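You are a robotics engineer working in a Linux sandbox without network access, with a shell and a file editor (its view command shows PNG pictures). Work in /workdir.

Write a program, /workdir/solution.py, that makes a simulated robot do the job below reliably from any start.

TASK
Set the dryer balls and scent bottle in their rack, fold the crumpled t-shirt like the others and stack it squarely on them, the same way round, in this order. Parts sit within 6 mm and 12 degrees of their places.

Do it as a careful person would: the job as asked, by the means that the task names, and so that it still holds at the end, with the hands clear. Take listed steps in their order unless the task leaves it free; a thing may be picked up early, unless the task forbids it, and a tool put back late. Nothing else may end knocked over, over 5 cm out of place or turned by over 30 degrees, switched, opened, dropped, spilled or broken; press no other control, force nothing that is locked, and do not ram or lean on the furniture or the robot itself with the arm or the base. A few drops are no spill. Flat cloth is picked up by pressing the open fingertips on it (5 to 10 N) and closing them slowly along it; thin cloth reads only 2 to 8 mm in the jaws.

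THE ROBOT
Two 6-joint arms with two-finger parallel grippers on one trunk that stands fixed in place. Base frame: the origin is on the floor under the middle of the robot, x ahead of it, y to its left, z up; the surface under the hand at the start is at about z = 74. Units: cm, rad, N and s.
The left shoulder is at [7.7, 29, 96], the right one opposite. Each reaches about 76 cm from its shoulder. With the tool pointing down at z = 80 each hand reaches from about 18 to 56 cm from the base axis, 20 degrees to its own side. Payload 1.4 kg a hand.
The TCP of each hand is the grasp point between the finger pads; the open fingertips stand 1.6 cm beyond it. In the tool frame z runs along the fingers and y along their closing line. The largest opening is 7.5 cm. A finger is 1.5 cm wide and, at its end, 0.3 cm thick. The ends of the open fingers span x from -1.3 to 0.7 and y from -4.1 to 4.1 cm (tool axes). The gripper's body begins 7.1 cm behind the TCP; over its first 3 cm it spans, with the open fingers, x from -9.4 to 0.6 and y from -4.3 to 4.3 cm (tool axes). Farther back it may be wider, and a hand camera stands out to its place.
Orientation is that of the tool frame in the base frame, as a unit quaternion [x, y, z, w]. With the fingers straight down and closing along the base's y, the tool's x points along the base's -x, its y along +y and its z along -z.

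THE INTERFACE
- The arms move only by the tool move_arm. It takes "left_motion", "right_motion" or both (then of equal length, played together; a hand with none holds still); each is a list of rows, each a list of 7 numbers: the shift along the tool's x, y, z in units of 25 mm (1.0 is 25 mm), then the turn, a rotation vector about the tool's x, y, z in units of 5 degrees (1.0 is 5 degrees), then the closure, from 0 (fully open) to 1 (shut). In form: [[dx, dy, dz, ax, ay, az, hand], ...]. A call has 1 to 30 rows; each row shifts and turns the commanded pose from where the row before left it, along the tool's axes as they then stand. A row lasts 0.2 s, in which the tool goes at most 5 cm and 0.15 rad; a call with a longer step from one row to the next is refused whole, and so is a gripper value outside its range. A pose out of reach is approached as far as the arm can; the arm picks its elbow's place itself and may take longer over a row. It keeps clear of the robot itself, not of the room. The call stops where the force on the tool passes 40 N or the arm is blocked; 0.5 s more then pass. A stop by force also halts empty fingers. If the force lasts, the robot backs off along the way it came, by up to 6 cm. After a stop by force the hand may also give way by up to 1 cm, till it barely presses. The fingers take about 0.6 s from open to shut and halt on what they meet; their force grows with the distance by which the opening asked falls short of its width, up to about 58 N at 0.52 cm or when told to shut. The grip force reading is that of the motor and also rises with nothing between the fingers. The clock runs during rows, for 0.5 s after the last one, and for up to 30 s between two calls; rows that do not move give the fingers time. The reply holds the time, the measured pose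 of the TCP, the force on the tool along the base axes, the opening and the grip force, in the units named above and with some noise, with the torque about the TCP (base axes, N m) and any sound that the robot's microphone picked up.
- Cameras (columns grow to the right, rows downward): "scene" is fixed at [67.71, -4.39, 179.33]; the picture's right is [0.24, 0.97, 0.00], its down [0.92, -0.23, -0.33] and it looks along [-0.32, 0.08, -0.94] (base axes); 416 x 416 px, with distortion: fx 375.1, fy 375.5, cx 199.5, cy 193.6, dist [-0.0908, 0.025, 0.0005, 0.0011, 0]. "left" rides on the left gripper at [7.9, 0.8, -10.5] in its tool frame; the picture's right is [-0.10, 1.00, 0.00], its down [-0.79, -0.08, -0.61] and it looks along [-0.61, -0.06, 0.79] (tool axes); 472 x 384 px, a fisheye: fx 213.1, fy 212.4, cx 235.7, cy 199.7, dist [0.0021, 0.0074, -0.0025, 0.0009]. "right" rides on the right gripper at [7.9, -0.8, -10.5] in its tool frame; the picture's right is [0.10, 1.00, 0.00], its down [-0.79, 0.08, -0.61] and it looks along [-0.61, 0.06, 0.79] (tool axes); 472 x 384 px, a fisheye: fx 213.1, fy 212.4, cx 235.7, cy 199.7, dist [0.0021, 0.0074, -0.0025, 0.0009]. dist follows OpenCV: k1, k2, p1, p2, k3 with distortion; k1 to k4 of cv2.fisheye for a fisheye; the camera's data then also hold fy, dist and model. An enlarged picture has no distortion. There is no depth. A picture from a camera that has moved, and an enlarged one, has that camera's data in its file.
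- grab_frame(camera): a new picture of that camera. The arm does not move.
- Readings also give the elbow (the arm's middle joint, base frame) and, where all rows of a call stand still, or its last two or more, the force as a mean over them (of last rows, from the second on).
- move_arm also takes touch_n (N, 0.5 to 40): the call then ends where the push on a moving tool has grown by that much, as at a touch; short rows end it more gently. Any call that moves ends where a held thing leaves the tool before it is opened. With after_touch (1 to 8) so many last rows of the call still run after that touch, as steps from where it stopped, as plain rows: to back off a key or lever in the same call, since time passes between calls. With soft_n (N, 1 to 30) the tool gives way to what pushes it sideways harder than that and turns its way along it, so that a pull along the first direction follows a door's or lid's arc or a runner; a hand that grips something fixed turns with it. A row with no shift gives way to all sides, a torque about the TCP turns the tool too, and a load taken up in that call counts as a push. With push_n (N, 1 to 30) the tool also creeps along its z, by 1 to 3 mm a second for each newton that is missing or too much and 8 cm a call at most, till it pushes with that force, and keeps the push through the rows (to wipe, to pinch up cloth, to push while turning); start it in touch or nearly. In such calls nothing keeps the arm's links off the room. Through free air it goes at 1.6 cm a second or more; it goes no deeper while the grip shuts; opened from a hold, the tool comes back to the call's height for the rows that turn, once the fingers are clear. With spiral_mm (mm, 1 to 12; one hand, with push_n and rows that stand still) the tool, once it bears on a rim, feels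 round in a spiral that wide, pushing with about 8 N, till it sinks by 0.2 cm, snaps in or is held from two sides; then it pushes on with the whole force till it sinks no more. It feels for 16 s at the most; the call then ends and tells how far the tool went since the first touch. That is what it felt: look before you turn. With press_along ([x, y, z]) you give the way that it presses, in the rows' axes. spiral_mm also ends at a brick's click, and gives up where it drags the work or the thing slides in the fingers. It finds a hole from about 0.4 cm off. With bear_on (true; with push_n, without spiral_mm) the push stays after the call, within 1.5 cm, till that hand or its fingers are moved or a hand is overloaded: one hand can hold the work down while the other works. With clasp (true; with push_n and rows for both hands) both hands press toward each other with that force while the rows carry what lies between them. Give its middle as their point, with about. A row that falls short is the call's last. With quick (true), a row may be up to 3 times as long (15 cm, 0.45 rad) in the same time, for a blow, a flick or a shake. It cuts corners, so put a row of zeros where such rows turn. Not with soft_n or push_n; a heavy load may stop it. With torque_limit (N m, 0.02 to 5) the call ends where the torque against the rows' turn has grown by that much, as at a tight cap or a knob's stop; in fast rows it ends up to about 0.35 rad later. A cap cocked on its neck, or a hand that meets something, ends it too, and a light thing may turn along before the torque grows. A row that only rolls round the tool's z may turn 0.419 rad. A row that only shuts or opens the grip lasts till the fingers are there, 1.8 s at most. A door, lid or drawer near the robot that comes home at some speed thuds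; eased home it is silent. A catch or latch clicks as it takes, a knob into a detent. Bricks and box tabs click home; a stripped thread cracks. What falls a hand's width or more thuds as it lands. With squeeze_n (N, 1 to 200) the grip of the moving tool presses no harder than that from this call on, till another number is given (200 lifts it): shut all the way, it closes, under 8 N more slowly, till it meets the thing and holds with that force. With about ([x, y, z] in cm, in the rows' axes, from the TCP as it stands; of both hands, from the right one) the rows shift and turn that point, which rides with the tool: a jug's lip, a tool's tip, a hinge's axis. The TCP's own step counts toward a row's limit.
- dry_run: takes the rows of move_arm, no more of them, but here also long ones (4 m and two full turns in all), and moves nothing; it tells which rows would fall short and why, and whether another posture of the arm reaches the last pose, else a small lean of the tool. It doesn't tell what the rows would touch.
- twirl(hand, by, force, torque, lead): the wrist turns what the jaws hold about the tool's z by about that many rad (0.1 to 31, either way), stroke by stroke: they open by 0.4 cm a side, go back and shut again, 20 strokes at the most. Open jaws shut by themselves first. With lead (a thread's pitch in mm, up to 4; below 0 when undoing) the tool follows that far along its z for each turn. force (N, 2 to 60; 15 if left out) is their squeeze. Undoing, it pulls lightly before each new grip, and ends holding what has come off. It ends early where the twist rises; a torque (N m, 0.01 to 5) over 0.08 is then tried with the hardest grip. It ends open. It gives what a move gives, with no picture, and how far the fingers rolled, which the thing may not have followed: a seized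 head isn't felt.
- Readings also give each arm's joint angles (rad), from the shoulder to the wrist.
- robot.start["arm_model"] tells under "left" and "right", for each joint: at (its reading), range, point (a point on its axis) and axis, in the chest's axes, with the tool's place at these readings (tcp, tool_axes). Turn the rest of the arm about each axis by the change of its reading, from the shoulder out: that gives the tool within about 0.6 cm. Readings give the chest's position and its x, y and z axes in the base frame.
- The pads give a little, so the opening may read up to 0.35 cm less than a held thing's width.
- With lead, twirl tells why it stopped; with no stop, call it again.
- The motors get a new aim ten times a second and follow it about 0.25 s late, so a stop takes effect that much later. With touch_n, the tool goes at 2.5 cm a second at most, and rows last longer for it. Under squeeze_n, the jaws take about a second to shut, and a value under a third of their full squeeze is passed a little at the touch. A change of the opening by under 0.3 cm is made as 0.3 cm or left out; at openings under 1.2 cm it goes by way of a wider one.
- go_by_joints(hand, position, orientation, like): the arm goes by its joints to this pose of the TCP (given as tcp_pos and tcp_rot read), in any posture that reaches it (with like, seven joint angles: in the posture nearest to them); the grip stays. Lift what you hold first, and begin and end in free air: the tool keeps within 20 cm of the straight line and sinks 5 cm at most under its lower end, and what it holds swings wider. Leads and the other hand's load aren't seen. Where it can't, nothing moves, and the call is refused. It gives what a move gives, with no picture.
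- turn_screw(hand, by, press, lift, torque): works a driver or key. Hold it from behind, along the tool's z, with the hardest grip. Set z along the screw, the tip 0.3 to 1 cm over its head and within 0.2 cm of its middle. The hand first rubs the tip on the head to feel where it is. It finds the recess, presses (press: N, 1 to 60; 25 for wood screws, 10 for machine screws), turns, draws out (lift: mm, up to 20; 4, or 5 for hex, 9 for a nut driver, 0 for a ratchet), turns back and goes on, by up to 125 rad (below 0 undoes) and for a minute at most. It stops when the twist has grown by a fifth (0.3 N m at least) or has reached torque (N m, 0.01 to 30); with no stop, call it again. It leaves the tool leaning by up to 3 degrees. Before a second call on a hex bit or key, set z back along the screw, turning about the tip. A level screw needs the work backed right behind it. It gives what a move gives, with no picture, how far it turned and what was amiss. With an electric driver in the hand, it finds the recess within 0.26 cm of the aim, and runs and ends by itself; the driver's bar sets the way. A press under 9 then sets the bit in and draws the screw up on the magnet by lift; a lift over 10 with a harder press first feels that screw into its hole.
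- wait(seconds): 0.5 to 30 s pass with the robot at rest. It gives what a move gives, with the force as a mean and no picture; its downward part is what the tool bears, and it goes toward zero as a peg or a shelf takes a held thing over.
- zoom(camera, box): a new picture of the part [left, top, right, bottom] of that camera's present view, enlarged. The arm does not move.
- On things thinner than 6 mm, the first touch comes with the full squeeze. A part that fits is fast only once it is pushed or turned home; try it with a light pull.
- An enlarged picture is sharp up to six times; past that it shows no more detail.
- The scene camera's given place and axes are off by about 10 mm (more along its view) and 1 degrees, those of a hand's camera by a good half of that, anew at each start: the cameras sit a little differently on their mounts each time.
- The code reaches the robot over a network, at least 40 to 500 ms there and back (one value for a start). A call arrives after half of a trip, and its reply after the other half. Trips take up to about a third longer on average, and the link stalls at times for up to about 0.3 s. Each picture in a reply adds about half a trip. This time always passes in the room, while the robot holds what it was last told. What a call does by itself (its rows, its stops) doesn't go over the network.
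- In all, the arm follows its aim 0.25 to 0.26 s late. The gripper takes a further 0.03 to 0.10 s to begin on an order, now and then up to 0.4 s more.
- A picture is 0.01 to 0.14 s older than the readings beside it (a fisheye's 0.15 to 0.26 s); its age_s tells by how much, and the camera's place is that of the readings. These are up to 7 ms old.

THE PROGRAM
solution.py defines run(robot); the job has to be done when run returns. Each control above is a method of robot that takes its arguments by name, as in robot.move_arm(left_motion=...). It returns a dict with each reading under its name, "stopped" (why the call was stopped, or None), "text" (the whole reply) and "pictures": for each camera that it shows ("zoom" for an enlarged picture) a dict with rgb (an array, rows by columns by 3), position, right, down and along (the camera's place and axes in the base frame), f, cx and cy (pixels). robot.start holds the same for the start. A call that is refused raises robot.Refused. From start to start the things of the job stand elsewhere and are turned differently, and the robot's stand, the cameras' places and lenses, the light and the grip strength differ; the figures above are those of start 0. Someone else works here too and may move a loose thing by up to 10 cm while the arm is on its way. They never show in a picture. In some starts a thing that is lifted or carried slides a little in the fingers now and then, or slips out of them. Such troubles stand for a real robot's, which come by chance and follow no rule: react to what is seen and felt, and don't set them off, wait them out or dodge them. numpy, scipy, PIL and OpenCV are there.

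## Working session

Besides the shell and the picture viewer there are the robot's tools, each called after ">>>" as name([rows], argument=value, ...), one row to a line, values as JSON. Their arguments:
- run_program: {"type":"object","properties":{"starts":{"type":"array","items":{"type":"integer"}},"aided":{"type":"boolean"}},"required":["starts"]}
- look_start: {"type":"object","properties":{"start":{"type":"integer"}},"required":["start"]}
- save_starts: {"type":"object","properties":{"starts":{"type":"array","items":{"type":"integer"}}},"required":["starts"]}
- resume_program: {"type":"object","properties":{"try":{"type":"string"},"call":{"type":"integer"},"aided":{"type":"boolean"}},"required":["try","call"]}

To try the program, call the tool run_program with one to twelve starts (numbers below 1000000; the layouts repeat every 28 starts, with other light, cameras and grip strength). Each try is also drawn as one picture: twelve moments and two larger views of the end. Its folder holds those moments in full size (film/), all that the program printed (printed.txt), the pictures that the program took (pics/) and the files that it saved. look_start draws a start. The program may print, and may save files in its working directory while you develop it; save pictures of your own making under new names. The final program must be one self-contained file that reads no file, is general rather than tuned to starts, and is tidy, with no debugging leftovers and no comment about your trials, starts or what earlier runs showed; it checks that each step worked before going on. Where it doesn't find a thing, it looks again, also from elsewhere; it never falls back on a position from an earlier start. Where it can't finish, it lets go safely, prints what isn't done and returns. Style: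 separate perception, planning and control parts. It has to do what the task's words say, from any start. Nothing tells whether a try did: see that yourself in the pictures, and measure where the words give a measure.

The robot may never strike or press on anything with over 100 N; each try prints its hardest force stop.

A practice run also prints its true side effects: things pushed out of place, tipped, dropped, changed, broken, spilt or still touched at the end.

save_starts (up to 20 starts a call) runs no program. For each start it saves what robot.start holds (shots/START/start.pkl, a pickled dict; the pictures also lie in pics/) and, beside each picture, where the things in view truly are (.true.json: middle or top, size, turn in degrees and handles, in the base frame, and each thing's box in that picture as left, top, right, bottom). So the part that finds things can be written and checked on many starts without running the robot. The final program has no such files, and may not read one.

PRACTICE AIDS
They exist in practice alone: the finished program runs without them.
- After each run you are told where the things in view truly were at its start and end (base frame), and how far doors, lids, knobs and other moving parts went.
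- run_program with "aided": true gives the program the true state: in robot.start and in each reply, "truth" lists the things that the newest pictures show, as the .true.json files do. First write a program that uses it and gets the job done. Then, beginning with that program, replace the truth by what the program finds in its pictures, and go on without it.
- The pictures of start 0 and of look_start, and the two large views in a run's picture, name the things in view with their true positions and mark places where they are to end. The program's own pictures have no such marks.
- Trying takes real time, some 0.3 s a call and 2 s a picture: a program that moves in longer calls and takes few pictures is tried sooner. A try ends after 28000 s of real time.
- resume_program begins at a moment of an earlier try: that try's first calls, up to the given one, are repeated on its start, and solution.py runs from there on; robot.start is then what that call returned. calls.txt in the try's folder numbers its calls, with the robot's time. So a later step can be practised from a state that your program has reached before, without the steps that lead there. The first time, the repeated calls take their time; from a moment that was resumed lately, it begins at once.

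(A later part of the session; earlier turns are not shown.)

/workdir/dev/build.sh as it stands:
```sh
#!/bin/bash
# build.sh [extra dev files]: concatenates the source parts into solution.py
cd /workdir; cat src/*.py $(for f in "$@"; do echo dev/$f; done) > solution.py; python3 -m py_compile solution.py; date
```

```bash
cd /workdir && cat src/b_see_cloth.py dev/lib.py dev/m.py dev/ed.py dev/lay.py
```

```text
def mirrored(half):
    """A symmetric line, from its half on the side of +y, which begins in the middle."""
    half = np.array(half, float)
    return np.vstack([half[:0:-1] * (1, -1), half])


def spaced(corners, step):
    """Points at even steps along the line through the corners, and the normals to their right."""
    run = np.append(0.0, np.cumsum(length(np.diff(corners, axis=0))))
    places = np.linspace(0.0, run[-1], int(run[-1] / step) + 1)
    points = np.column_stack([np.interp(places, run, values) for values in corners.T])
    ahead = np.gradient(points, axis=0)
    return points, ahead[:, ::-1] * (1, -1) / length(ahead)[:, None]


# The flat shirt's frame has its origin between the tips of the collar and heads toward the hem.
SHIRT_LENGTH, BODY_HALF = 42.5, 15.3
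SHOULDER_LINE = mirrored([(1.3, 0.0), (0.9, 3.2), (0.0, 5.2), (1.1, 6.3), (2.3, 8.9), (4.6, 14.0)])
SHIRT_OUTLINE = mirrored([(0.0, 0.0), (0.0, 5.2), (4.6, 14.0), (13.0, 23.0), (19.0, 20.0), (19.0, 16.0), (42.5, 15.3), (42.5, 0.0)])

# A folded shirt's frame has its origin in the middle and heads toward the collar.
FOLDED_OUTLINE = mirrored([(10.2, 0.0), (10.5, 3.0), (11.3, 5.0), (10.1, 6.1), (9.0, 9.0), (0.0, 9.2), (-10.0, 8.6),
                           (-10.7, 5.0), (-11.0, 0.0)])
DUCK = np.array([-4.1, 0.0])
DUCK_OUTLINE = np.array([(-5.1, 0.0) + 3.35 * unit(a) for a in range(50, 311, 20)] +
                        [(-0.9, -0.2) + 2.1 * unit(a) for a in range(-45, 101, 29)])
CLOTH_Z = TABLE_Z + 0.4


def cleaned(likeness):
    return ndimage.binary_opening(cv2.GaussianBlur(np.float32(likeness), (0, 0), 0.8) > 0.5, np.ones((3, 3)))


def cloth_mask(plan):
    return cleaned(np.maximum(plan.teal(), plan.yellow()))


def depth_map(plan, mask):
    """How deep each cell lies within the mask, or outside it; an unseen cell takes after the nearest seen one."""
    mask = mask[tuple(ndimage.distance_transform_edt(~plan.seen, return_distances=False, return_indices=True))]
    depth = np.where(mask, ndimage.distance_transform_edt(mask) - 0.5, 0.5 - ndimage.distance_transform_edt(~mask))
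    return cv2.GaussianBlur(np.float32(depth * plan.step), (0, 0), 0.8)


class Silhouette:
    """A piece of cloth as seen from above."""

    def __init__(self, plan, mask):
        self.plan, self.mask, self.depths = plan, mask, depth_map(plan, mask)
        self.centre, self.area = plan.xy[mask].mean(axis=0), mask.sum() * plan.step ** 2
        contour = max(cv2.findContours(np.uint8(mask), cv2.RETR_EXTERNAL, cv2.CHAIN_APPROX_NONE)[0], key=len)
        self.rim = plan.place(contour[::2, 0, ::-1])
        self.rim += self.depth(self.rim)[:, None] * self.outward(self.rim)
        self.whole = (plan.read(ndimage.binary_erosion(plan.seen, iterations=3), self.rim) < 0.5).sum() < 6
        self.face_up = (plan.yellow() * mask).sum() * plan.step ** 2 > 4.0

    def depth(self, xy):
        return self.plan.read(self.depths, xy)

    def outward(self, xy, reach=1.2):
        ring = np.array([unit(a) for a in range(0, 360, 30)])
        way = -self.depth(np.asarray(xy)[..., None, :] + reach * ring) @ ring
        return way / np.maximum(length(way), 1e-6)[..., None]

    def nearest(self, xy):
        return self.rim[length(self.rim - xy).argmin()]

    def corners(self):
        """The places where the rim juts out."""
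        jut = 0.5 - self.plan.ring_mean(self.mask, 0.0, 3.0)[0]
        return np.array(self.plan.peaks(jut * (self.mask & (self.depths < self.plan.step)), 0.09, 4.0))

    def sides(self, frame, ahead):
        """Where the rim lies to the right and to the left of a frame's axis, so far along it."""
        local = frame.local(self.rim)
        miss = np.abs(local[:, 0] - ahead)
        across = local[miss < max(0.7, miss.min() + 0.1), 1]
        return np.array([across.min(), across.max()])

    def end(self, frame, across):
        """How far the cloth reaches along a frame's axis, so far to the left of it."""
        return self.sides(Frame(frame.origin, frame.heading + 90), across)[0] * -1


def find_shirt(view, centre, half, pile):
    """The silhouette of the largest piece of cloth beside the pile, or None."""
    plan = Plan(view, centre, half, CLOTH_Z, 0.25)
    rays = at(plan.xy, CLOTH_Z) - view.position
    from_pile = np.min([pile.distance(view.position + rays * (z - view.position[2]) / rays[..., 2:], PILE_SIZE)
                        for z in (TABLE_Z, PILE_Z)], axis=0)
    for gap in (-99.0, 0.5, 1.5, 3.0):
        labels, count = ndimage.label(cloth_mask(plan) & plan.seen & (from_pile > gap))
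        areas = np.bincount(labels[from_pile > 3.0], minlength=count + 1)[1:] * plan.step ** 2
        if count == 0 or areas.max() < 80.0:
            return None
        mask = ndimage.binary_fill_holes(labels == 1 + areas.argmax())
        if (mask & (from_pile < max(gap, -3.0) + 0.5)).sum() * plan.step ** 2 < 6.0:
            break
    return Silhouette(plan, mask)


def snap_frame(shirt, frame, points):
    """The frame near a guess that brings a model's points onto the rim, and by how much they miss it."""
    def misses(change):
        return shirt.depth(Frame(frame.origin + change[:2], frame.heading + change[2]).world(points))

    fit = least_squares(misses, np.zeros(3), loss="soft_l1", f_scale=0.3, x_scale=(1, 1, 4), diff_step=None)
    return Frame(frame.origin + fit.x[:2], frame.heading + fit.x[2]), np.abs(fit.fun)


def find_collar(shirt, reach=14.0):
    """The shirt's frame, told by the collar and the shoulders as far as reach, and their mean misfit."""
    line = spaced(SHOULDER_LINE, 0.6)[0]
    line = line[np.abs(line[:, 1]) <= reach]
    weights = np.where(np.abs(line[:, 1]) < 7.0, 2.5, 1.0)
    chest = np.moveaxis(np.mgrid[6:13:3, -6:7:3], 0, -1).reshape(-1, 2)
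    nape, guesses = SHOULDER_LINE[len(SHOULDER_LINE) // 2], []
    for heading in range(0, 360, 4):
        turned = Frame((0, 0), heading)
        misses = np.minimum(np.abs(shirt.depth(shirt.rim[:, None] + turned.world(line - nape))), 1.5)
        bare = (shirt.depth(shirt.rim[:, None] + turned.world(chest - nape)) < 0).mean(axis=1)
        costs = np.average(misses, axis=1, weights=weights) + bare
        guesses.append((costs.min(), Frame(shirt.rim[costs.argmin()] - turned.world(nape), heading)))
    fits = [snap_frame(shirt, frame, line) for _, frame in sorted(guesses, key=first)[:6]]
    return min(((frame, np.average(np.minimum(misses, 1.5), weights=weights)) for frame, misses in fits), key=last)


def body_frame(shirt, collar):
    """The shirt's frame, its axis set through the middle of the body."""
    stations = np.arange(25.0, 38.0, 3.0)
    middles = [shirt.sides(collar, ahead).mean() for ahead in stations]
    slope, start = np.polyfit(np.append(stations, [0.0] * 3), np.append(middles, [0.0] * 3), 1)
    return Frame(collar.world((0.0, start)), collar.heading + math.degrees(math.atan(slope)))


def lies_flat(shirt, frame):
    """Whether the body lies spread out, with both corners of the hem."""
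    hem = np.array([shirt.end(frame, across) for across in (-12.5, -6.0, 0.0, 6.0, 12.5)])
    sides = np.abs([shirt.sides(frame, ahead) for ahead in (25.0, 30.0, 35.0, hem.min() - 2.0)])
    log('   flat? hem', hem, 'sides', sides.ravel(), 'area %.0f' % shirt.area)  #D
    return np.abs(hem - SHIRT_LENGTH).max() < 3.0 and np.abs(sides - BODY_HALF).max() < 2.5


def register(view, points, normals, pivot, spread):
    """Fits a rim of teal cloth to the picture, by a shift and a turn (rad) about the pivot of the given spread.

    Gives where the pivot truly is, the turn as a matrix, and the share of the visible rim that fits."""
    level = points[:, 2].mean()
    plan = Plan(view, points[:, :2].mean(axis=0), np.ptp(points[:, :2], axis=0) / 2 + 9.0, level, 0.2)
    depths, clear = depth_map(plan, cleaned(plan.teal())), ndimage.binary_erosion(plan.seen, iterations=2)
    rays = points - view.position
    doubt = 0.2 + 0.35 * np.abs((rays[:, :2] * normals).sum(axis=1) / rays[:, 2]) + 0.012 * length(points - pivot)

    def traces(change):
        rays = pivot + change[:3] + (points - pivot) @ turn_about(change[3:]).T - view.position
        return (view.position + rays * (level - view.position[2]) / np.minimum(rays[:, 2:], -0.5))[:, :2]

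    def misses(change, seen):
        return np.append(plan.read(depths, traces(change * spread)) * seen / doubt, 1.5 * change)

    def cost(change):
        places = traces(change * spread)
        miss = np.minimum(np.abs(plan.read(depths, places)) / (doubt + 0.4), 2.0)
        return np.where(plan.read(clear, places) > 0.5, miss, 0.8).mean() + 0.02 * change @ change

    change = min((np.array([x, y, 0, 0, 0, 0]) for x, y in itertools.product(np.linspace(-2.4, 2.4, 13), repeat=2)), key=cost)
    for softness in (2.0, 1.0, 1.0):
        seen = plan.read(clear, traces(change * spread)) > 0.5
        fit = least_squares(misses, change, args=(seen,), loss="cauchy", f_scale=softness, diff_step=None)
        change = fit.x
    share = (np.abs(fit.fun[:-6]) < 1.5)[seen].sum() / max(seen.sum(), 15)
    return pivot + (change * spread)[:3], turn_about((change * spread)[3:]), share


def find_duck(view, centre, half, z):
    """The frame of the folded shirt whose top lies at the height z, told by its print and its outline, and the match."""
    plan = Plan(view, centre, np.add(half, 14.0), z, 0.4)
    teal, yellow = (np.where(plan.seen, values, 0.5) for values in (plan.teal(), plan.yellow()))
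    rim, outward = spaced(FOLDED_OUTLINE, 2.0)
    terms = ((teal, rim - 2.0 * outward, 1.0), (teal, rim + 3.5 * outward, -1.0), (yellow, [(-6.5, 0), (-4, 0), (-0.8, 0)], 0.5))
    ducks = plan.peaks(plan.ring_mean(yellow, 0.0, 2.0)[0] * plan.ring_mean(teal, 5.0, 6.0)[0] * plan.seen, 0.35, 8.0)[:4]
    frames = [Frame(duck - Frame((0, 0), heading).world(DUCK + (back, 0)), heading)
              for duck in ducks for heading in range(0, 360, 4) for back in (-1.0, 0.5)]
    fits = [(frame, sum(weight * plan.read(values, frame.world(spots)).mean() for values, spots, weight in terms) / 1.5)
            for frame in frames]
    return max(fits, key=last, default=(None, 0.0))


def fit_pile(view, pile, spot, spread):
    """Where the view shows a spot on the pile's top, the turn that levels the view, and the match."""
    rim, outward = spaced(FOLDED_OUTLINE, 1.0)
    rim, outward = pile.world(rim), outward @ pile.axes
    faces_camera = ((view.position[:2] - rim) * outward).sum(axis=1) > 0
    duck = pile.world(DUCK_OUTLINE)
    points = np.vstack([at(rim, np.where(faces_camera, TABLE_Z + 0.6, PILE_Z - 0.6)), at(duck, PILE_Z)])
    inward = pile.world(DUCK) - duck
    return register(view, points, np.vstack([outward, 0.1 * inward]), at(pile.world(spot), PILE_Z), spread)


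import glob,numpy as np
np.set_printoptions(precision=2,suppress=True,linewidth=220)
for _f in sorted(glob.glob('/workdir/src/*.py')): exec(compile(open(_f).read(),_f,'exec'))
import cam,pickle,json,time
def show(plan,*marks,vals=None,s=1):
    L=np.stack([plan.light+plan.warm/3-plan.green/3,plan.light+plan.warm/3+plan.green*2/3,plan.light-plan.warm*2/3-plan.green/3],-1)+np.array([4.95,4.77,4.5])
    im=np.clip(np.exp(L),0,255).astype(np.uint8) if vals is None else np.repeat(np.uint8(np.clip(vals,0,1)*255)[...,None],3,-1)
    im[~plan.seen]//=3; im=cv2.resize(im,None,fx=s,fy=s)
    for k,m in enumerate(marks):
        for q in np.reshape(m,(-1,2)):
            i,j=((q-plan.origin)/plan.step+.5)*s; cv2.circle(im,(int(j),int(i)),2,[(255,0,0),(0,0,255),(255,255,0),(255,0,255)][k%4],-1)
    return im[::-1,::-1].copy()
def handview(i,e,h):
    s=cam.load(i); tool=Pose(np.array(s[h+'_tcp_pos']),Rotation.from_quat(s[h+'_tcp_rot']).as_matrix())
    v=View(s['pictures'][h]); ME=mount_error(v,tool); W=wood_tone(v)
    tool=Pose(*e['pose'][h]); v=View(e['pic'],W); v.position=v.position+tool.rot@ME; v.tool=tool; v.opening=e['opening'][h]
    return v
def draw(v,rgb,*sets,s=2,box=None):
    im=cv2.resize((255*(rgb/255.)**.75).astype(np.uint8),None,fx=s,fy=s,interpolation=cv2.INTER_CUBIC)
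    for k,P in enumerate(sets):
        for u in v.pixels(P).reshape(-1,2):
            if np.abs(u).max()<2000: cv2.circle(im,tuple(np.int32((u+.5)*s)),1,[(0,255,0),(255,0,0),(0,0,255)][k],-1)
    return im
log=lambda *a:None
def views(run):
    out={}; f=open('/workdir/runs/'+run.replace('/','_start')+'/views.pkl','rb')
    while True:
        try: r=pickle.load(f); out[r[0]]=r
        except EOFError: return out
def getview(run,call):
    V=views(run); n,d,wood,truth=V[max(k for k in V if k<=call)]; p=cam.loadpic(cam.picfile(run,n)); v=View(p,wood); vars(v).update(d); v.rgb=p['rgb']; v.truth=truth
    if v.tool is not None: v.tool=Pose(*v.tool)
    return v
import sys,glob
from cam import *
# m.py run:pic ... [c=l,t,r,b] [s=scale] [n=cols]
o=dict(c='0,0,472,384',s='0.85',n='4'); ims=[]
for a in sys.argv[1:]:
    if '=' in a: o[a[0]]=a[2:]
for a in sys.argv[1:]:
    if '=' in a: continue
    r,ps=a.split(':'); r=r.replace('/','_start')
    for p in ps.split(','):
        f=picfile(r,int(p)); l,t,rr,b=map(int,o['c'].split(',')); im=cv2.imread(f)[...,::-1]
        im=im[t:b,l:rr] if im.shape[1]==472 else cv2.resize(im,(b-t,b-t),interpolation=cv2.INTER_AREA)
        s=float(o['s']); im=cv2.resize(im,None,fx=s,fy=s,interpolation=cv2.INTER_CUBIC if s>1 else cv2.INTER_AREA); im=(255*(im/255.)**.75).astype(np.uint8)
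        cv2.putText(im,a.split(':')[0][-6:]+':'+p,(4,14),0,.45,(255,255,0)); ims.append(im)
save('a',grid(ims,min(int(o['n']),len(ims))))
def sub(f,*pairs):
    f='/workdir/src/'+f+'.py'; s=open(f).read()
    for a,b in zip(pairs[::2],pairs[1::2]):
        assert s.count(a)==1,(f,s.count(a),a[:70]); s=s.replace(a,b)
    open(f,'w').write(s)
def between(f,a,b,new):
    f='/workdir/src/'+f+'.py'; s=open(f).read(); assert s.count(a)==1,(f,s.count(a),a); i=s.index(a); j=s.index(b,i+1) if b else len(s)
    open(f,'w').write(s[:i]+new+s[j:])
from cam import *
X0=[25,28,25,31,18,25,25,20,20,13,26,20,30,25,29,29,31,19,15,20,15,29,15,19,15,20,26,15]
PILE=[(54,-53,0),(52,-48,8),(43,-55,-22),(59,-51,-15),(49,-41,20),(46,-73,-25),(50,-63,8),(39,-48,16),(48,-47,0),(36.5,-42,-4),(50,-50,18),(52,-45,2),(48,-53,8),(47,-59,15),(60,-43,-3),(55,-55,-5),(55,-54,12),(47,-38,-31),(38,-62,25),(43.5,-48,25),(42,-51,-20),(58,-38,0),(42,-37,-15),(51,-43,2),(43,-42,20),(46,-49,0),(50,-40,-5),(44,-53,8)]
def rect(c,s,a):
    a=np.radians(a); R=np.array([[np.cos(a),-np.sin(a)],[np.sin(a),np.cos(a)]])
    return np.array(c[:2])+np.array([[-1,-1],[1,-1],[1,1],[-1,1]])*np.array(s[:2])/2@R.T
RACK=[[t for t in truth(i) if 'rack' in t['name']][0] for i in range(28)]
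if __name__=='__main__':
    ims=[]; s=1.9
    px=lambda P:np.round(np.stack([(58-np.asarray(P)[...,1])*s,(95-np.asarray(P)[...,0])*s],-1)).astype(np.int32)
    for i in range(28):
        im=np.full((int(95*s),int(146*s),3),255,np.uint8)
        cv2.rectangle(im,tuple(px((X0[i]+60,58))),tuple(px((X0[i],-88))),(230,210,170),-1)
        r=RACK[i]; cv2.fillPoly(im,[px(rect(r['centre'],r['size'],r['yaw']))],(100,50,20))
        cv2.fillPoly(im,[px(rect(PILE[i],(22.9,18.9),PILE[i][2]))],(20,130,130))
        for t in truth(i):
            if 'lies_open' in t: cv2.circle(im,tuple(px(t['centre'][:2])),int(10*s),(20,160,160),1)
        for sg,c in((1,(255,0,0)),(-1,(0,0,255))): cv2.circle(im,tuple(px((6,30*sg))),int(66*s),c,1); cv2.circle(im,tuple(px((6,30*sg))),3,c,-1)
        cv2.line(im,tuple(px((0,0))),tuple(px((95,0))),(150,150,150))
        cv2.putText(im,str(i),(4,14),0,.5,(0,0,0)); im[:,-1]=0; im[-1]=0; ims.append(im)
    save('a',grid(ims,6))
```

```bash
cd /workdir && dev/build.sh spy.py && sed -n 1,140p src/b_see.py
```

```text
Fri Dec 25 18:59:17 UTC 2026
# ----------------------------------------------------------------------------------------------
# Perception
# ----------------------------------------------------------------------------------------------

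FINGER_APEX = np.array([0.6, 3.94, 1.6])
LEVEL_AXES = np.array([(0.0, 1.0, 0.0), (-0.835, 0.0, -0.55), (-0.55, 0.0, 0.835)])
LEVEL_F = 400.0
PICTURE_LAG = 0.45


def ramp(values, zero, one):
    return np.clip((values - zero) / (one - zero), 0.0, 1.0)


def peak_index(values):
    return np.unravel_index(values.argmax(), values.shape)


def tones(rgb):
    """Log brightness, warmth (red over blue) and greenness (green over red)."""
    logs = np.log(rgb.astype(np.float32) + 4)
    return np.stack([logs.mean(axis=-1), logs[..., 0] - logs[..., 2], logs[..., 1] - logs[..., 0]], axis=-1)


class View:
    """A picture with its camera. Tones are counted from those of the bare table."""

    def __init__(self, picture, wood=(0.0, 0.0, 0.0)):
        self.tone = tones(np.asarray(picture["rgb"])) - np.float32(wood)
        self.lit = np.asarray(picture["rgb"]).max(axis=-1) > 6
        self.position = np.array(picture["position"], float)
        self.axes = np.array([picture["right"], picture["down"], picture["along"]], float)
        self.focal = np.array([picture["f"], picture.get("fy", picture["f"])], float)
        self.centre = np.array([picture["cx"], picture["cy"]], float)
        self.dist, self.fisheye = picture.get("dist"), picture.get("model") == "fisheye"
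        self.tool, self.opening, self.screens = None, 0.0, []

    def pixels(self, points):
        x, y, z = np.moveaxis((np.asarray(points, float) - self.position) @ self.axes.T, -1, 0)
        k = self.dist
        if self.fisheye:
            r = np.maximum(np.hypot(x, y), 1e-9)
            t = np.arctan2(r, z)
            scale = t * np.polyval([k[3], k[2], k[1], k[0], 1.0], t * t) / r
            x, y = x * scale, y * scale
        else:
            x, y = x / np.maximum(z, 1e-3), y / np.maximum(z, 1e-3)
            if k is not None:
                r2 = x * x + y * y
                gain = np.polyval([k[4], k[1], k[0], 1.0], r2)
                x, y = (x * gain + 2 * k[2] * x * y + k[3] * (r2 + 2 * x * x),
                        y * gain + k[2] * (r2 + 2 * y * y) + 2 * k[3] * x * y)
        return np.stack([x, y], axis=-1) * self.focal + self.centre

    def tone_at(self, points):
        """The tones at a 2-D array of points."""
        uv = self.pixels(points).astype(np.float32)
        return cv2.remap(self.tone, uv, None, cv2.INTER_LINEAR, borderMode=cv2.BORDER_REPLICATE)

    def sees(self, points):
        """Whether each point is in plain view."""
        uv = np.round(np.clip(self.pixels(points), -1, self.lit.shape[::-1])).astype(int)
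        seen = np.pad(self.lit, (0, 1))[uv[..., 1], uv[..., 0]]
        rays = points - self.position
        reach = length(rays)
        if self.fisheye:
            seen &= rays @ self.axes[2] > 0.48 * reach
        if self.tool is not None:
            seen &= ~self._behind_own_hand(rays)
        for centre, radius in self.screens:
            along = rays @ (centre - self.position) / reach
            seen &= (length(centre - self.position) ** 2 - along ** 2 > radius ** 2) | (along < 0) | (along > reach)
        return seen

    def _behind_own_hand(self, rays):
        def levelled(tool_rays):
            x, y, z = np.moveaxis(tool_rays @ LEVEL_AXES.T, -1, 0)
            return LEVEL_F * x / np.maximum(z, 1e-3), LEVEL_F * y / np.maximum(z, 1e-3)

        u, v = levelled(rays @ self.tool.rot)
        camera = (self.position - self.tool.pos) @ self.tool.rot
        hidden = np.zeros(u.shape, bool)
        for side in (-1, 1):
            apex = np.array([FINGER_APEX[0], side * (FINGER_APEX[1] - 3.75 + self.opening / 2), FINGER_APEX[2]])
            apex_u, apex_v = levelled(apex - camera)
            out, down = side * (u - apex_u), v - apex_v
            hidden |= (down > 170) | ((down > -8) & (out > -13) & (out < 12 + np.maximum(0.7 * down, 1.3 * down - 35)))
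        return hidden

    def miss(self, points, centre):
        """By how much the lines of sight to the points miss a centre."""
        rays = points - self.position
        return length(np.cross(rays, centre - self.position)) / length(rays)

    def onto(self, ray, z):
        return self.position + ray * (z - self.position[2]) / ray[2]


class Plan:
    """The view from straight above of a level plane; the arrays are indexed by x, then y."""

    def __init__(self, view, centre, half, z, step):
        count = np.ceil(np.broadcast_to(half, 2) / step).astype(int)
        self.step, self.origin = step, np.asarray(centre, float)[:2] - count * step
        self.xy = self.place(np.moveaxis(np.indices(2 * count + 1), 0, -1))
        self.seen = view.sees(at(self.xy, z))
        self.light, self.warm, self.green = np.moveaxis(view.tone_at(at(self.xy, z)), -1, 0)

    def place(self, index):
        return self.origin + np.asarray(index) * self.step

    def read(self, values, xy):
        """Values of an array of this plan at any places."""
        index = np.moveaxis((np.asarray(xy) - self.origin) / self.step, -1, 0)
        flat = ndimage.map_coordinates(np.float32(values), index.reshape(2, -1), order=1, mode="nearest")
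        return flat.reshape(index.shape[1:])

    def ring_mean(self, values, inner, outer, known=None):
        """The mean of the known values in a ring round each cell, and the known share of that ring."""
        reach = int(outer / self.step) + 1
        radius = self.step * np.hypot(*np.mgrid[-reach:reach + 1, -reach:reach + 1])
        kernel = ramp(radius, outer + self.step / 2, outer - self.step / 2)
        if inner > 0:
            kernel *= ramp(radius, inner - self.step / 2, inner + self.step / 2)
        kernel = np.float32(kernel / kernel.sum())
        known = np.float32(self.seen if known is None else known)
        share = cv2.filter2D(known, -1, kernel, borderType=cv2.BORDER_CONSTANT)
        total = cv2.filter2D(np.float32(values) * known, -1, kernel, borderType=cv2.BORDER_CONSTANT)
        return total / np.maximum(share, 1e-3), share

    def peaks(self, values, least, apart):
        """The places of the local maxima, the highest first."""
        found, values = [], values.copy()
        while values.max() > least:
            found.append(self.place(peak_index(values)))
            values[length(self.xy - found[-1]) < apart] = least
        return found

    def teal(self):
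        return ramp(self.green, 0.24, 0.48)
```

>>> run_program(starts=[14,0], aided=true)

```text
start 14: the program ran to its end; ended at 391 s after 245 calls; force stops 0; side effects: none; picture: runs/045_start14/film.png
truly, at the start (base frame, cm): wooden ball rack middle [55.9, 34.9, 74.9], turned 93.0 degrees; wool dryer ball middle [47.6, 3.8, 76.6], turned -4.0 degrees; wool dryer ball middle [67.3, 3.4, 76.6], turned -174.0 degrees; wool dryer ball middle [53.1, 21.6, 76.6], turned 3.0 degrees; wool dryer ball middle [41.5, 19.9, 76.6], turned 33.0 degrees; wool dryer ball middle [43.2, -5.8, 76.6], turned 35.0 degrees; wool dryer ball middle [35.1, -21.6, 76.6], turned -111.0 degrees; scent bottle middle [42.5, -15.3, 77.2], turned 22.0 degrees; teal t-shirt middle [57.2, -14.0, 76.2], its own corners (two of the hem, then the upper outer ends) [[52.1, -16.4, 74.3], [57.6, -13.4, 74.2], [60.4, -20.2, 74.1], [52.8, -2.5, 74.1]], the middle of its top edge [61.7, -10.5, 74.2], 22% lying open
truly, at the end (base frame, cm): wooden ball rack middle [55.9, 34.9, 74.9], turned 93.0 degrees; wool dryer ball middle [57.7, 38.3, 77.5], turned 59.0 degrees; wool dryer ball middle [51.6, 31.4, 77.5], turned -146.0 degrees; wool dryer ball middle [64.5, 32.1, 77.5], turned -20.0 degrees; wool dryer ball middle [64.2, 38.6, 77.5], turned 61.0 degrees; wool dryer ball middle [58.0, 31.8, 77.5], turned 40.0 degrees; wool dryer ball middle [51.2, 37.9, 77.5], turned -38.0 degrees; scent bottle middle [45.9, 34.4, 77.7], turned 115.0 degrees; teal t-shirt middle [49.4, 1.8, 75.1], its own corners (two of the hem, then the upper outer ends) [[39.7, -1.0, 74.2], [41.4, -12.5, 74.2], [63.9, -11.4, 75.4], [51.4, 11.6, 74.1]], the middle of its top edge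 [65.4, 10.8, 76.8], 59% lying open
Spreading the shirt: the left hand holds no cloth.
Spreading the shirt: the left hand holds no cloth.
Not done: the shirt could not be spread out

start 0: the program ran to its end; ended at 342 s after 217 calls; force stops 0; side effects: none; picture: runs/045_start0/film.png
truly, at the start (base frame, cm): wooden ball rack middle [43.7, 32.5, 74.9], turned 52.0 degrees; wool dryer ball middle [33.1, 14.4, 76.6], turned 109.0 degrees; wool dryer ball middle [34.1, -15.7, 76.6], turned -49.0 degrees; wool dryer ball middle [44.7, 9.2, 76.6], turned 97.0 degrees; wool dryer ball middle [67.0, 13.1, 76.6], turned 160.0 degrees; wool dryer ball middle [34.4, 4.3, 76.6], turned -27.0 degrees; wool dryer ball middle [32.4, -31.6, 76.6], turned 64.0 degrees; scent bottle middle [36.9, -5.1, 77.2], turned -6.0 degrees; teal t-shirt middle [52.2, -14.0, 76.2], its own corners (two of the hem, then the upper outer ends) [[47.1, -16.4, 74.3], [52.6, -13.4, 74.2], [55.4, -20.2, 74.1], [47.8, -2.5, 74.1]], the middle of its top edge [56.7, -10.5, 74.2], 22% lying open
truly, at the end (base frame, cm): wooden ball rack middle [43.7, 32.5, 74.9], turned 52.0 degrees; wool dryer ball middle [52.4, 29.8, 77.5], turned 121.0 degrees; wool dryer ball middle [43.3, 28.7, 77.5], turned -21.0 degrees; wool dryer ball middle [47.4, 33.9, 77.5], turned 85.0 degrees; wool dryer ball middle [38.2, 32.7, 77.5], turned 118.0 degrees; wool dryer ball middle [48.3, 24.7, 77.5], turned 78.0 degrees; wool dryer ball middle [42.1, 37.9, 77.5], turned 168.0 degrees; scent bottle middle [35.9, 38.7, 77.7], turned 61.0 degrees; teal t-shirt middle [56.4, -10.9, 75.6], its own corners (two of the hem, then the upper outer ends) [[51.6, -1.1, 74.6], [57.0,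 -12.6, 75.1], [63.9, -27.4, 75.4], [62.5, 7.5, 74.1]], the middle of its top edge [48.4, -10.3, 77.8], 33% lying open; folded teal t-shirt middle [56.2, -53.7, 77.1], turned -91.0 degrees; folded teal t-shirt middle [56.0, -53.5, 75.0], turned -93.0 degrees
Spreading the shirt: the left hand holds no cloth.
Spreading the shirt: the left hand holds no cloth.
Spreading the shirt: no smooth way for the arm.
Not done: the shirt could not be spread out
```

```bash
cd /workdir; for s in 14 0; do echo == $s; sed -n '/ pile /,$p' runs/045_start$s/log.txt | cut -c1-220; done
```

```text
== 14
172 252.9 pile [ 59.9 -42.9] -2.3 match 0.92 1.00 TRUE-seen [-0. -0.] -0.7
176 257.4 shirt [ 56.4 -14.9] area 319 collar [62.2 -7.9] 228 0.51 False TRUE c [ 57.2 -14.   76.2] open 0.22 neck [ 61.7 -10.5  74.2] top 80.5 wall 209
176 257.4    site [65.5 -3.   0. ] [ 8.2 36.4  5.8 24.5  6.  12.5  7.2 12.5]
177 257.4   pinch {'left': (array([52.4, -5.1]), 2, 31, 0.5), 'right': (array([ 47.8, -16.8]), -67, -38, 0.4)}
179 267.0    sight left [52.4 -5.1] guess [0. 0. 0.] offset [-0.  -0.2  0.8] 0.86
180 267.0    sight right [ 47.8 -16.8] guess [0. 0. 0.] offset [-1.   0.3 -1.2] 0.89
182 271.1    press {'left': '0.8 lag 2.8 F 4', 'right': '0.5 lag 2.1 F 8'}
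182 271.1    touch left [ 0.5 -0.4  0.5] z 75.3
182 271.1    touch right [0.2 0.3 1.1] z 73.9
183 273.5    shut [0.14, 0.19]
184 278.1    carried {'left': (array([-0. ,  0.2, -0.4]), 0.14), 'right': (array([ 0.3, -0.1, -0.2]), 0.19)}
185 279.3    carried {'left': (array([-0.4, -1.8,  0. ]), 0.14), 'right': (array([0.2, 1.5, 0.5]), 0.19)}
186 283.0    carried {'left': (array([-0.6, -0.6,  0.3]), 0.13), 'right': (array([-0.5,  0.8,  0.2]), 0.19)}
191 290.4 shirt [54.5 -0.7] area 634 collar [57.3 12.1] 250 0.45 False TRUE c [52.   2.5 75.9] open 0.42 neck [43.4  8.4 74.3] top 80.2 wall 306
191 290.4    site [65.5 -3.   0. ] [ 8.2 36.4  5.8 24.5  6.  12.5  7.2 12.5]
192 290.4   pinch {'left': (array([47.5, 13.1]), 3, 0, 1.0), 'right': (array([ 50.9, -15. ]), -36, 0, 0.9)}
194 296.7    sight left [47.5 13.1] guess [-0.  -0.2  0. ] offset [0.5 0.3 0.7] 0.85
195 296.7    sight right [ 50.9 -15. ] guess [-1.   0.3 -0. ] offset [0.3 1.5 0.1] 0.98
199 302.5    press {'left': '0.8 lag 1.4 F 5', 'right': '-0.7 lag 1.9 F 6'}
199 302.5    touch left [ 0.1 -0.2 -0.1] z 74.6
199 302.5    touch right [-0.2 -0.   0.1] z 74.2
200 304.9    shut [0.43, 0.23]
201 308.9    carried {'left': (array([ 0.4,  0.2, -0.1]), 0.42), 'right': (array([ 0.8, -0. , -0.4]), 0.23)}
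202 310.1    carried {'left': (array([ 0.1, -0.3, -0.1]), 0.42), 'right': (array([ 0.3,  0.2, -0.4]), 0.23)}
203 314.1    carried {'left': (array([-0.3, -0.2,  0.7]), 0.42), 'right': (array([-0.1,  0.3,  0.2]), 0.23)}
208 321.1 shirt [54.  -0.3] area 827 collar [ 53.1 -17.7] 54 0.36 False TRUE c [55.6  0.7 75.3] open 0.55 neck [51.9 15.9 74.2] top 78.6 wall 396
208 321.1    site [65.5 -3.   0. ] [ 8.2 36.4  5.8 24.5  6.  12.5  7.2 12.5]
209 321.1   pinch {'left': (array([47.6, 12.9]), 30, 0, 0.9), 'right': (array([35.7, -4.2]), -69, 0, 0.8)}
211 327.5    sight left [47.6 12.9] guess [0.5 0.3 0. ] offset [ 0.1  0.1 -0.1] 1.00
212 327.5    sight right [35.7 -4.2] guess [-0.3  0.9 -0. ] offset [0.1 1.6 0.1] 1.00
214 331.5    press {'left': '0.8 lag 1.8 F 7', 'right': '0.1 lag 1.4 F 8'}
214 331.5    touch left [ 0.  -0.   0.3] z 74.3
214 331.5    touch right [0.2 0.1 0.4] z 74.5
215 334.2    shut [0.19, 0.25]
216 337.9    carried {'left': (array([ 0.3,  0.3, -0.2]), 0.19), 'right': (array([ 0.5,  0.2, -0.4]), 0.22)}
217 339.0    carried {'left': (array([-0.4, -1.3,  0.3]), 0.19), 'right': (array([0.3, 1.5, 0. ]), 0.22)}
218 343.1    carried {'left': (array([-0.3, -0.6,  0.3]), 0.19), 'right': (array([0.1, 0.8, 0.2]), 0.22)}
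223 350.2 shirt [49.3 -0.1] area 915 collar [58.  14.6] 247 0.43 True TRUE c [48.8  1.7 75.2] open 0.60 neck [65.1 11.7 76.7] top 79.1 wall 487
223 350.2    site [65.5 -3.   0. ] [ 8.2 36.4  5.8 24.5  6.  12.5  7.2 12.5]
224 350.2   pinch {'left': (array([65.2,  9. ]), -43, 38, 0.5), 'right': (array([29.4, -9.2]), -65, 0, 0.9)}
226 356.5    sight left [65.2  9. ] guess [0.2 0.1 0. ] offset [ 2.6 -1.3  0.2] 0.95
227 356.5    sight right [29.4 -9.2] guess [ 0.   1.5 -0. ] offset [0.2 1.7 0.3] 0.84
229 360.6    press {'left': '0.9 lag 2.5 F 3', 'right': '0.4 lag 1.5 F 15'}
229 360.6    touch left [ 0.9 -0.2  1. ] z 75.2
229 360.6    touch right [0.  0.1 0.1] z 74.4
230 366.4    shut [0.0, 0.19]
230 366.4 PRINT Spreading the shirt: the left hand holds no cloth.
235 374.6 shirt [49.7  0.1] area 907 collar [59.  14.5] 246 0.42 True TRUE c [49.2  1.9 75.1] open 0.59 neck [65.1 11.4 76.8] top 79.1 wall 552
235 374.6    site [65.5 -3.   0. ] [ 8.2 36.4  5.8 24.5  6.  12.5  7.2 12.5]
236 374.6   pinch {'left': (array([65.6,  8.8]), -50, 44, 0.4), 'right': (array([30.1, -8.4]), -51, 0, 0.9)}
238 381.2    sight left [65.6  8.8] guess [ 2.6 -1.3  0. ] offset [ 2.3 -1.7  0.2] 0.95
239 381.2    sight right [30.1 -8.4] guess [ 0.2  1.7 -0. ] offset [0.2 1.2 0.4] 1.00
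242 386.0    press {'left': '-0.3 lag 2.7 F 6', 'right': '0.3 lag 1.3 F 9'}
242 386.0    touch left [ 1.2 -0.6  1.2] z 75.3
242 386.0    touch right [0.2 0.5 0. ] z 74.4
243 388.0    shut [0.0, 0.3]
243 388.0 PRINT Spreading the shirt: the left hand holds no cloth.
245 391.0 PRINT Not done: the shirt could not be spread out
== 0
147 212.5 pile [ 56.2 -53.8] 0.6 match 0.94 1.00 TRUE-seen [-0.   0.1] -1.6
151 216.3 shirt [ 50.8 -13.7] area 320 collar [56.5 -6.6] 228 0.50 False TRUE c [ 52.2 -14.   76.2] open 0.22 neck [ 56.7 -10.5  74.2] top 80.5 wall 178
151 216.3    site [ 62.5 -10.5   5. ] [ 9.7 28.9  8.2 19.9  7.9  8.1  9.4 11.2]
152 216.3   pinch {'left': (array([46.9, -3.8]), 15, 24, 0.6), 'right': (array([ 42.1, -15.7]), -98, -38, 0.2)}
154 225.8    sight left [46.9 -3.8] guess [0. 0. 0.] offset [ 0.3  0.5 -0.1] 0.86
155 225.8    sight right [ 42.1 -15.7] guess [0. 0. 0.] offset [ 0.1 -0.7  0.7] 0.88
158 230.5    press {'left': '0.9 lag 2.3 F 6', 'right': '0.3 lag 0.9 F 5'}
158 230.5    touch left [ 0.4 -0.6  0.2] z 74.2
158 230.5    touch right [-0.1  0.5 -0.9] z 73.8
159 236.1    shut [0.0, 0.26]
159 236.1 PRINT Spreading the shirt: the left hand holds no cloth.
164 243.3 shirt [ 50.9 -13.8] area 323 collar [56.9 -6.9] 227 0.49 False TRUE c [ 52.2 -14.1  76.1] open 0.23 neck [ 57.  -10.9  74.2] top 80.5 wall 259
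164 243.3    site [ 62.5 -10.5   5. ] [ 9.7 28.9  8.2 19.9  7.9  8.1  9.4 11.2]
165 243.3   pinch {'left': (array([47.3, -3.9]), 17, 24, 0.6), 'right': (array([ 42.1, -15.9]), -37, -24, 0.1)}
167 250.1    sight left [47.3 -3.9] guess [ 0.3  0.5 -0. ] offset [0.3 0.3 0.4] 0.83
168 250.1    sight right [ 42.1 -15.9] guess [ 0.1 -0.7 -0. ] offset [-0.5  0.1 -0.2] 0.94
170 253.7    press {'left': '0.9 lag 1.8 F 5', 'right': '0.6 lag 1.2 F 5'}
170 253.7    touch left [ 0.3 -0.1 -0.2] z 74.2
170 253.7    touch right [ 0.1  0.2 -0.2] z 73.5
171 259.4    shut [0.0, 0.24]
171 259.4 PRINT Spreading the shirt: the left hand holds no cloth.
176 266.9 shirt [ 51.  -13.5] area 321 collar [57.  -6.8] 227 0.48 False TRUE c [ 52.2 -13.9  75.9] open 0.22 neck [ 57.3 -10.9  74.2] top 80.4 wall 327
176 266.9    site [ 62.5 -10.5   5. ] [ 9.7 28.9  8.2 19.9  7.9  8.1  9.4 11.2]
177 266.9   pinch {'left': (array([47.4, -3.8]), 12, 24, 0.4), 'right': (array([ 41.8, -15.2]), -37, -31, 0.0)}
179 273.6    sight left [47.4 -3.8] guess [ 0.3  0.3 -0. ] offset [0.2 0.2 0.5] 0.83
180 273.6    sight right [ 41.8 -15.2] guess [-0.2 -0.2 -0. ] offset [-0.4 -0.2  0.5] 0.91
183 278.3    press {'left': '0.8 lag 1.7 F 4', 'right': '0.4 lag 1.0 F 4'}
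183 278.3    touch left [ 0.2 -0.2 -0.3] z 74.2
183 278.3    touch right [-0.   0.  -0.7] z 73.8
184 280.5    shut [0.19, 0.29]
184 280.5 PRINT Spreading the shirt: no smooth way for the arm.
189 288.0 shirt [ 51.2 -13.4] area 324 collar [57.1 -6.6] 229 0.46 False TRUE c [ 52.2 -13.7  75.8] open 0.22 neck [ 57.8 -10.8  74.2] top 80.5 wall 384
189 288.0    site [ 62.5 -10.5   5. ] [ 9.7 28.9  8.2 19.9  7.9  8.1  9.4 11.2]
190 288.0   pinch {'left': (array([51. , -3.9]), -30, 24, 0.5), 'right': (array([ 46.4, -20.8]), -65, 0, 0.9)}
192 295.3    sight left [51.  -3.9] guess [ 0.2  0.3 -0. ] offset [0.4 0.6 0.3] 0.93
193 295.3    sight right [ 46.4 -20.8] guess [-0.3 -0.2 -0. ] offset [ 0.5 -0.2  0.1] 0.91
196 299.8    press {'left': '1.0 lag 2.3 F 4', 'right': '0.4 lag 1.7 F 6'}
196 299.8    touch left [ 0.4 -0.6  0.5] z 74.8
196 299.8    touch right [0.2 0.1 0.3] z 74.3
197 302.0    shut [0.36, 0.29]
198 306.0    carried {'left': (array([ 0.2, -0.1, -0.4]), 0.34), 'right': (array([ 0. , -0.4, -0.2]), 0.29)}
199 307.1    carried {'left': (array([ 0.4, -2. ,  0. ]), 0.34), 'right': (array([-0.3,  1.6,  0.5]), 0.29)}
200 311.2    carried {'left': (array([-0.7, -1.4,  0.5]), 0.34), 'right': (array([-0.4,  1.2,  0.6]), 0.29)}
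205 318.5 shirt [56.8 -8.2] area 581 collar [ 46.7 -12.8] 14 0.37 False TRUE c [56.8 -6.  75.3] open 0.39 neck [49.2 -3.7 74.4] top 78.5 wall 487
205 318.5    site [ 62.5 -10.5   5. ] [ 9.7 28.9  8.2 19.9  7.9  8.1  9.4 11.2]
206 318.5   pinch {'left': (array([45.6,  4.6]), -69, 0, 1.0), 'right': (array([ 56.5, -25.6]), -17, 12, 0.8)}
208 324.6    sight left [45.6  4.6] guess [ 0.3  0.4 -0. ] offset [0.3 0.4 0.1] 1.00
209 324.6    sight right [ 56.5 -25.6] guess [ 0.2 -0.2 -0. ] offset [0.7 0.4 0.4] 0.92
211 328.1    press {'left': '0.7 lag 1.8 F 5', 'right': '0.8 lag 1.8 F 6'}
211 328.1    touch left [ 0.1 -0.   0.2] z 74.3
211 328.1    touch right [-0.2 -0.1 -0.3] z 74.1
212 330.4    shut [0.41, 0.24]
213 334.5    carried {'left': (array([ 0. , -0.2, -0.1]), 0.41), 'right': (array([0.1, 0.1, 0.1]), 0.24)}
214 335.6    carried {'left': (array([-0. , -0.3, -0.1]), 0.38), 'right': (array([-0.1,  0.2, -0.1]), 0.24)}
215 339.7    carried {'left': (array([-0. , -0.1,  1.2]), 0.38), 'right': (array([-0.8, -0.4, -0.2]), 0.24)}
217 341.8 PRINT Not done: the shirt could not be spread out
```

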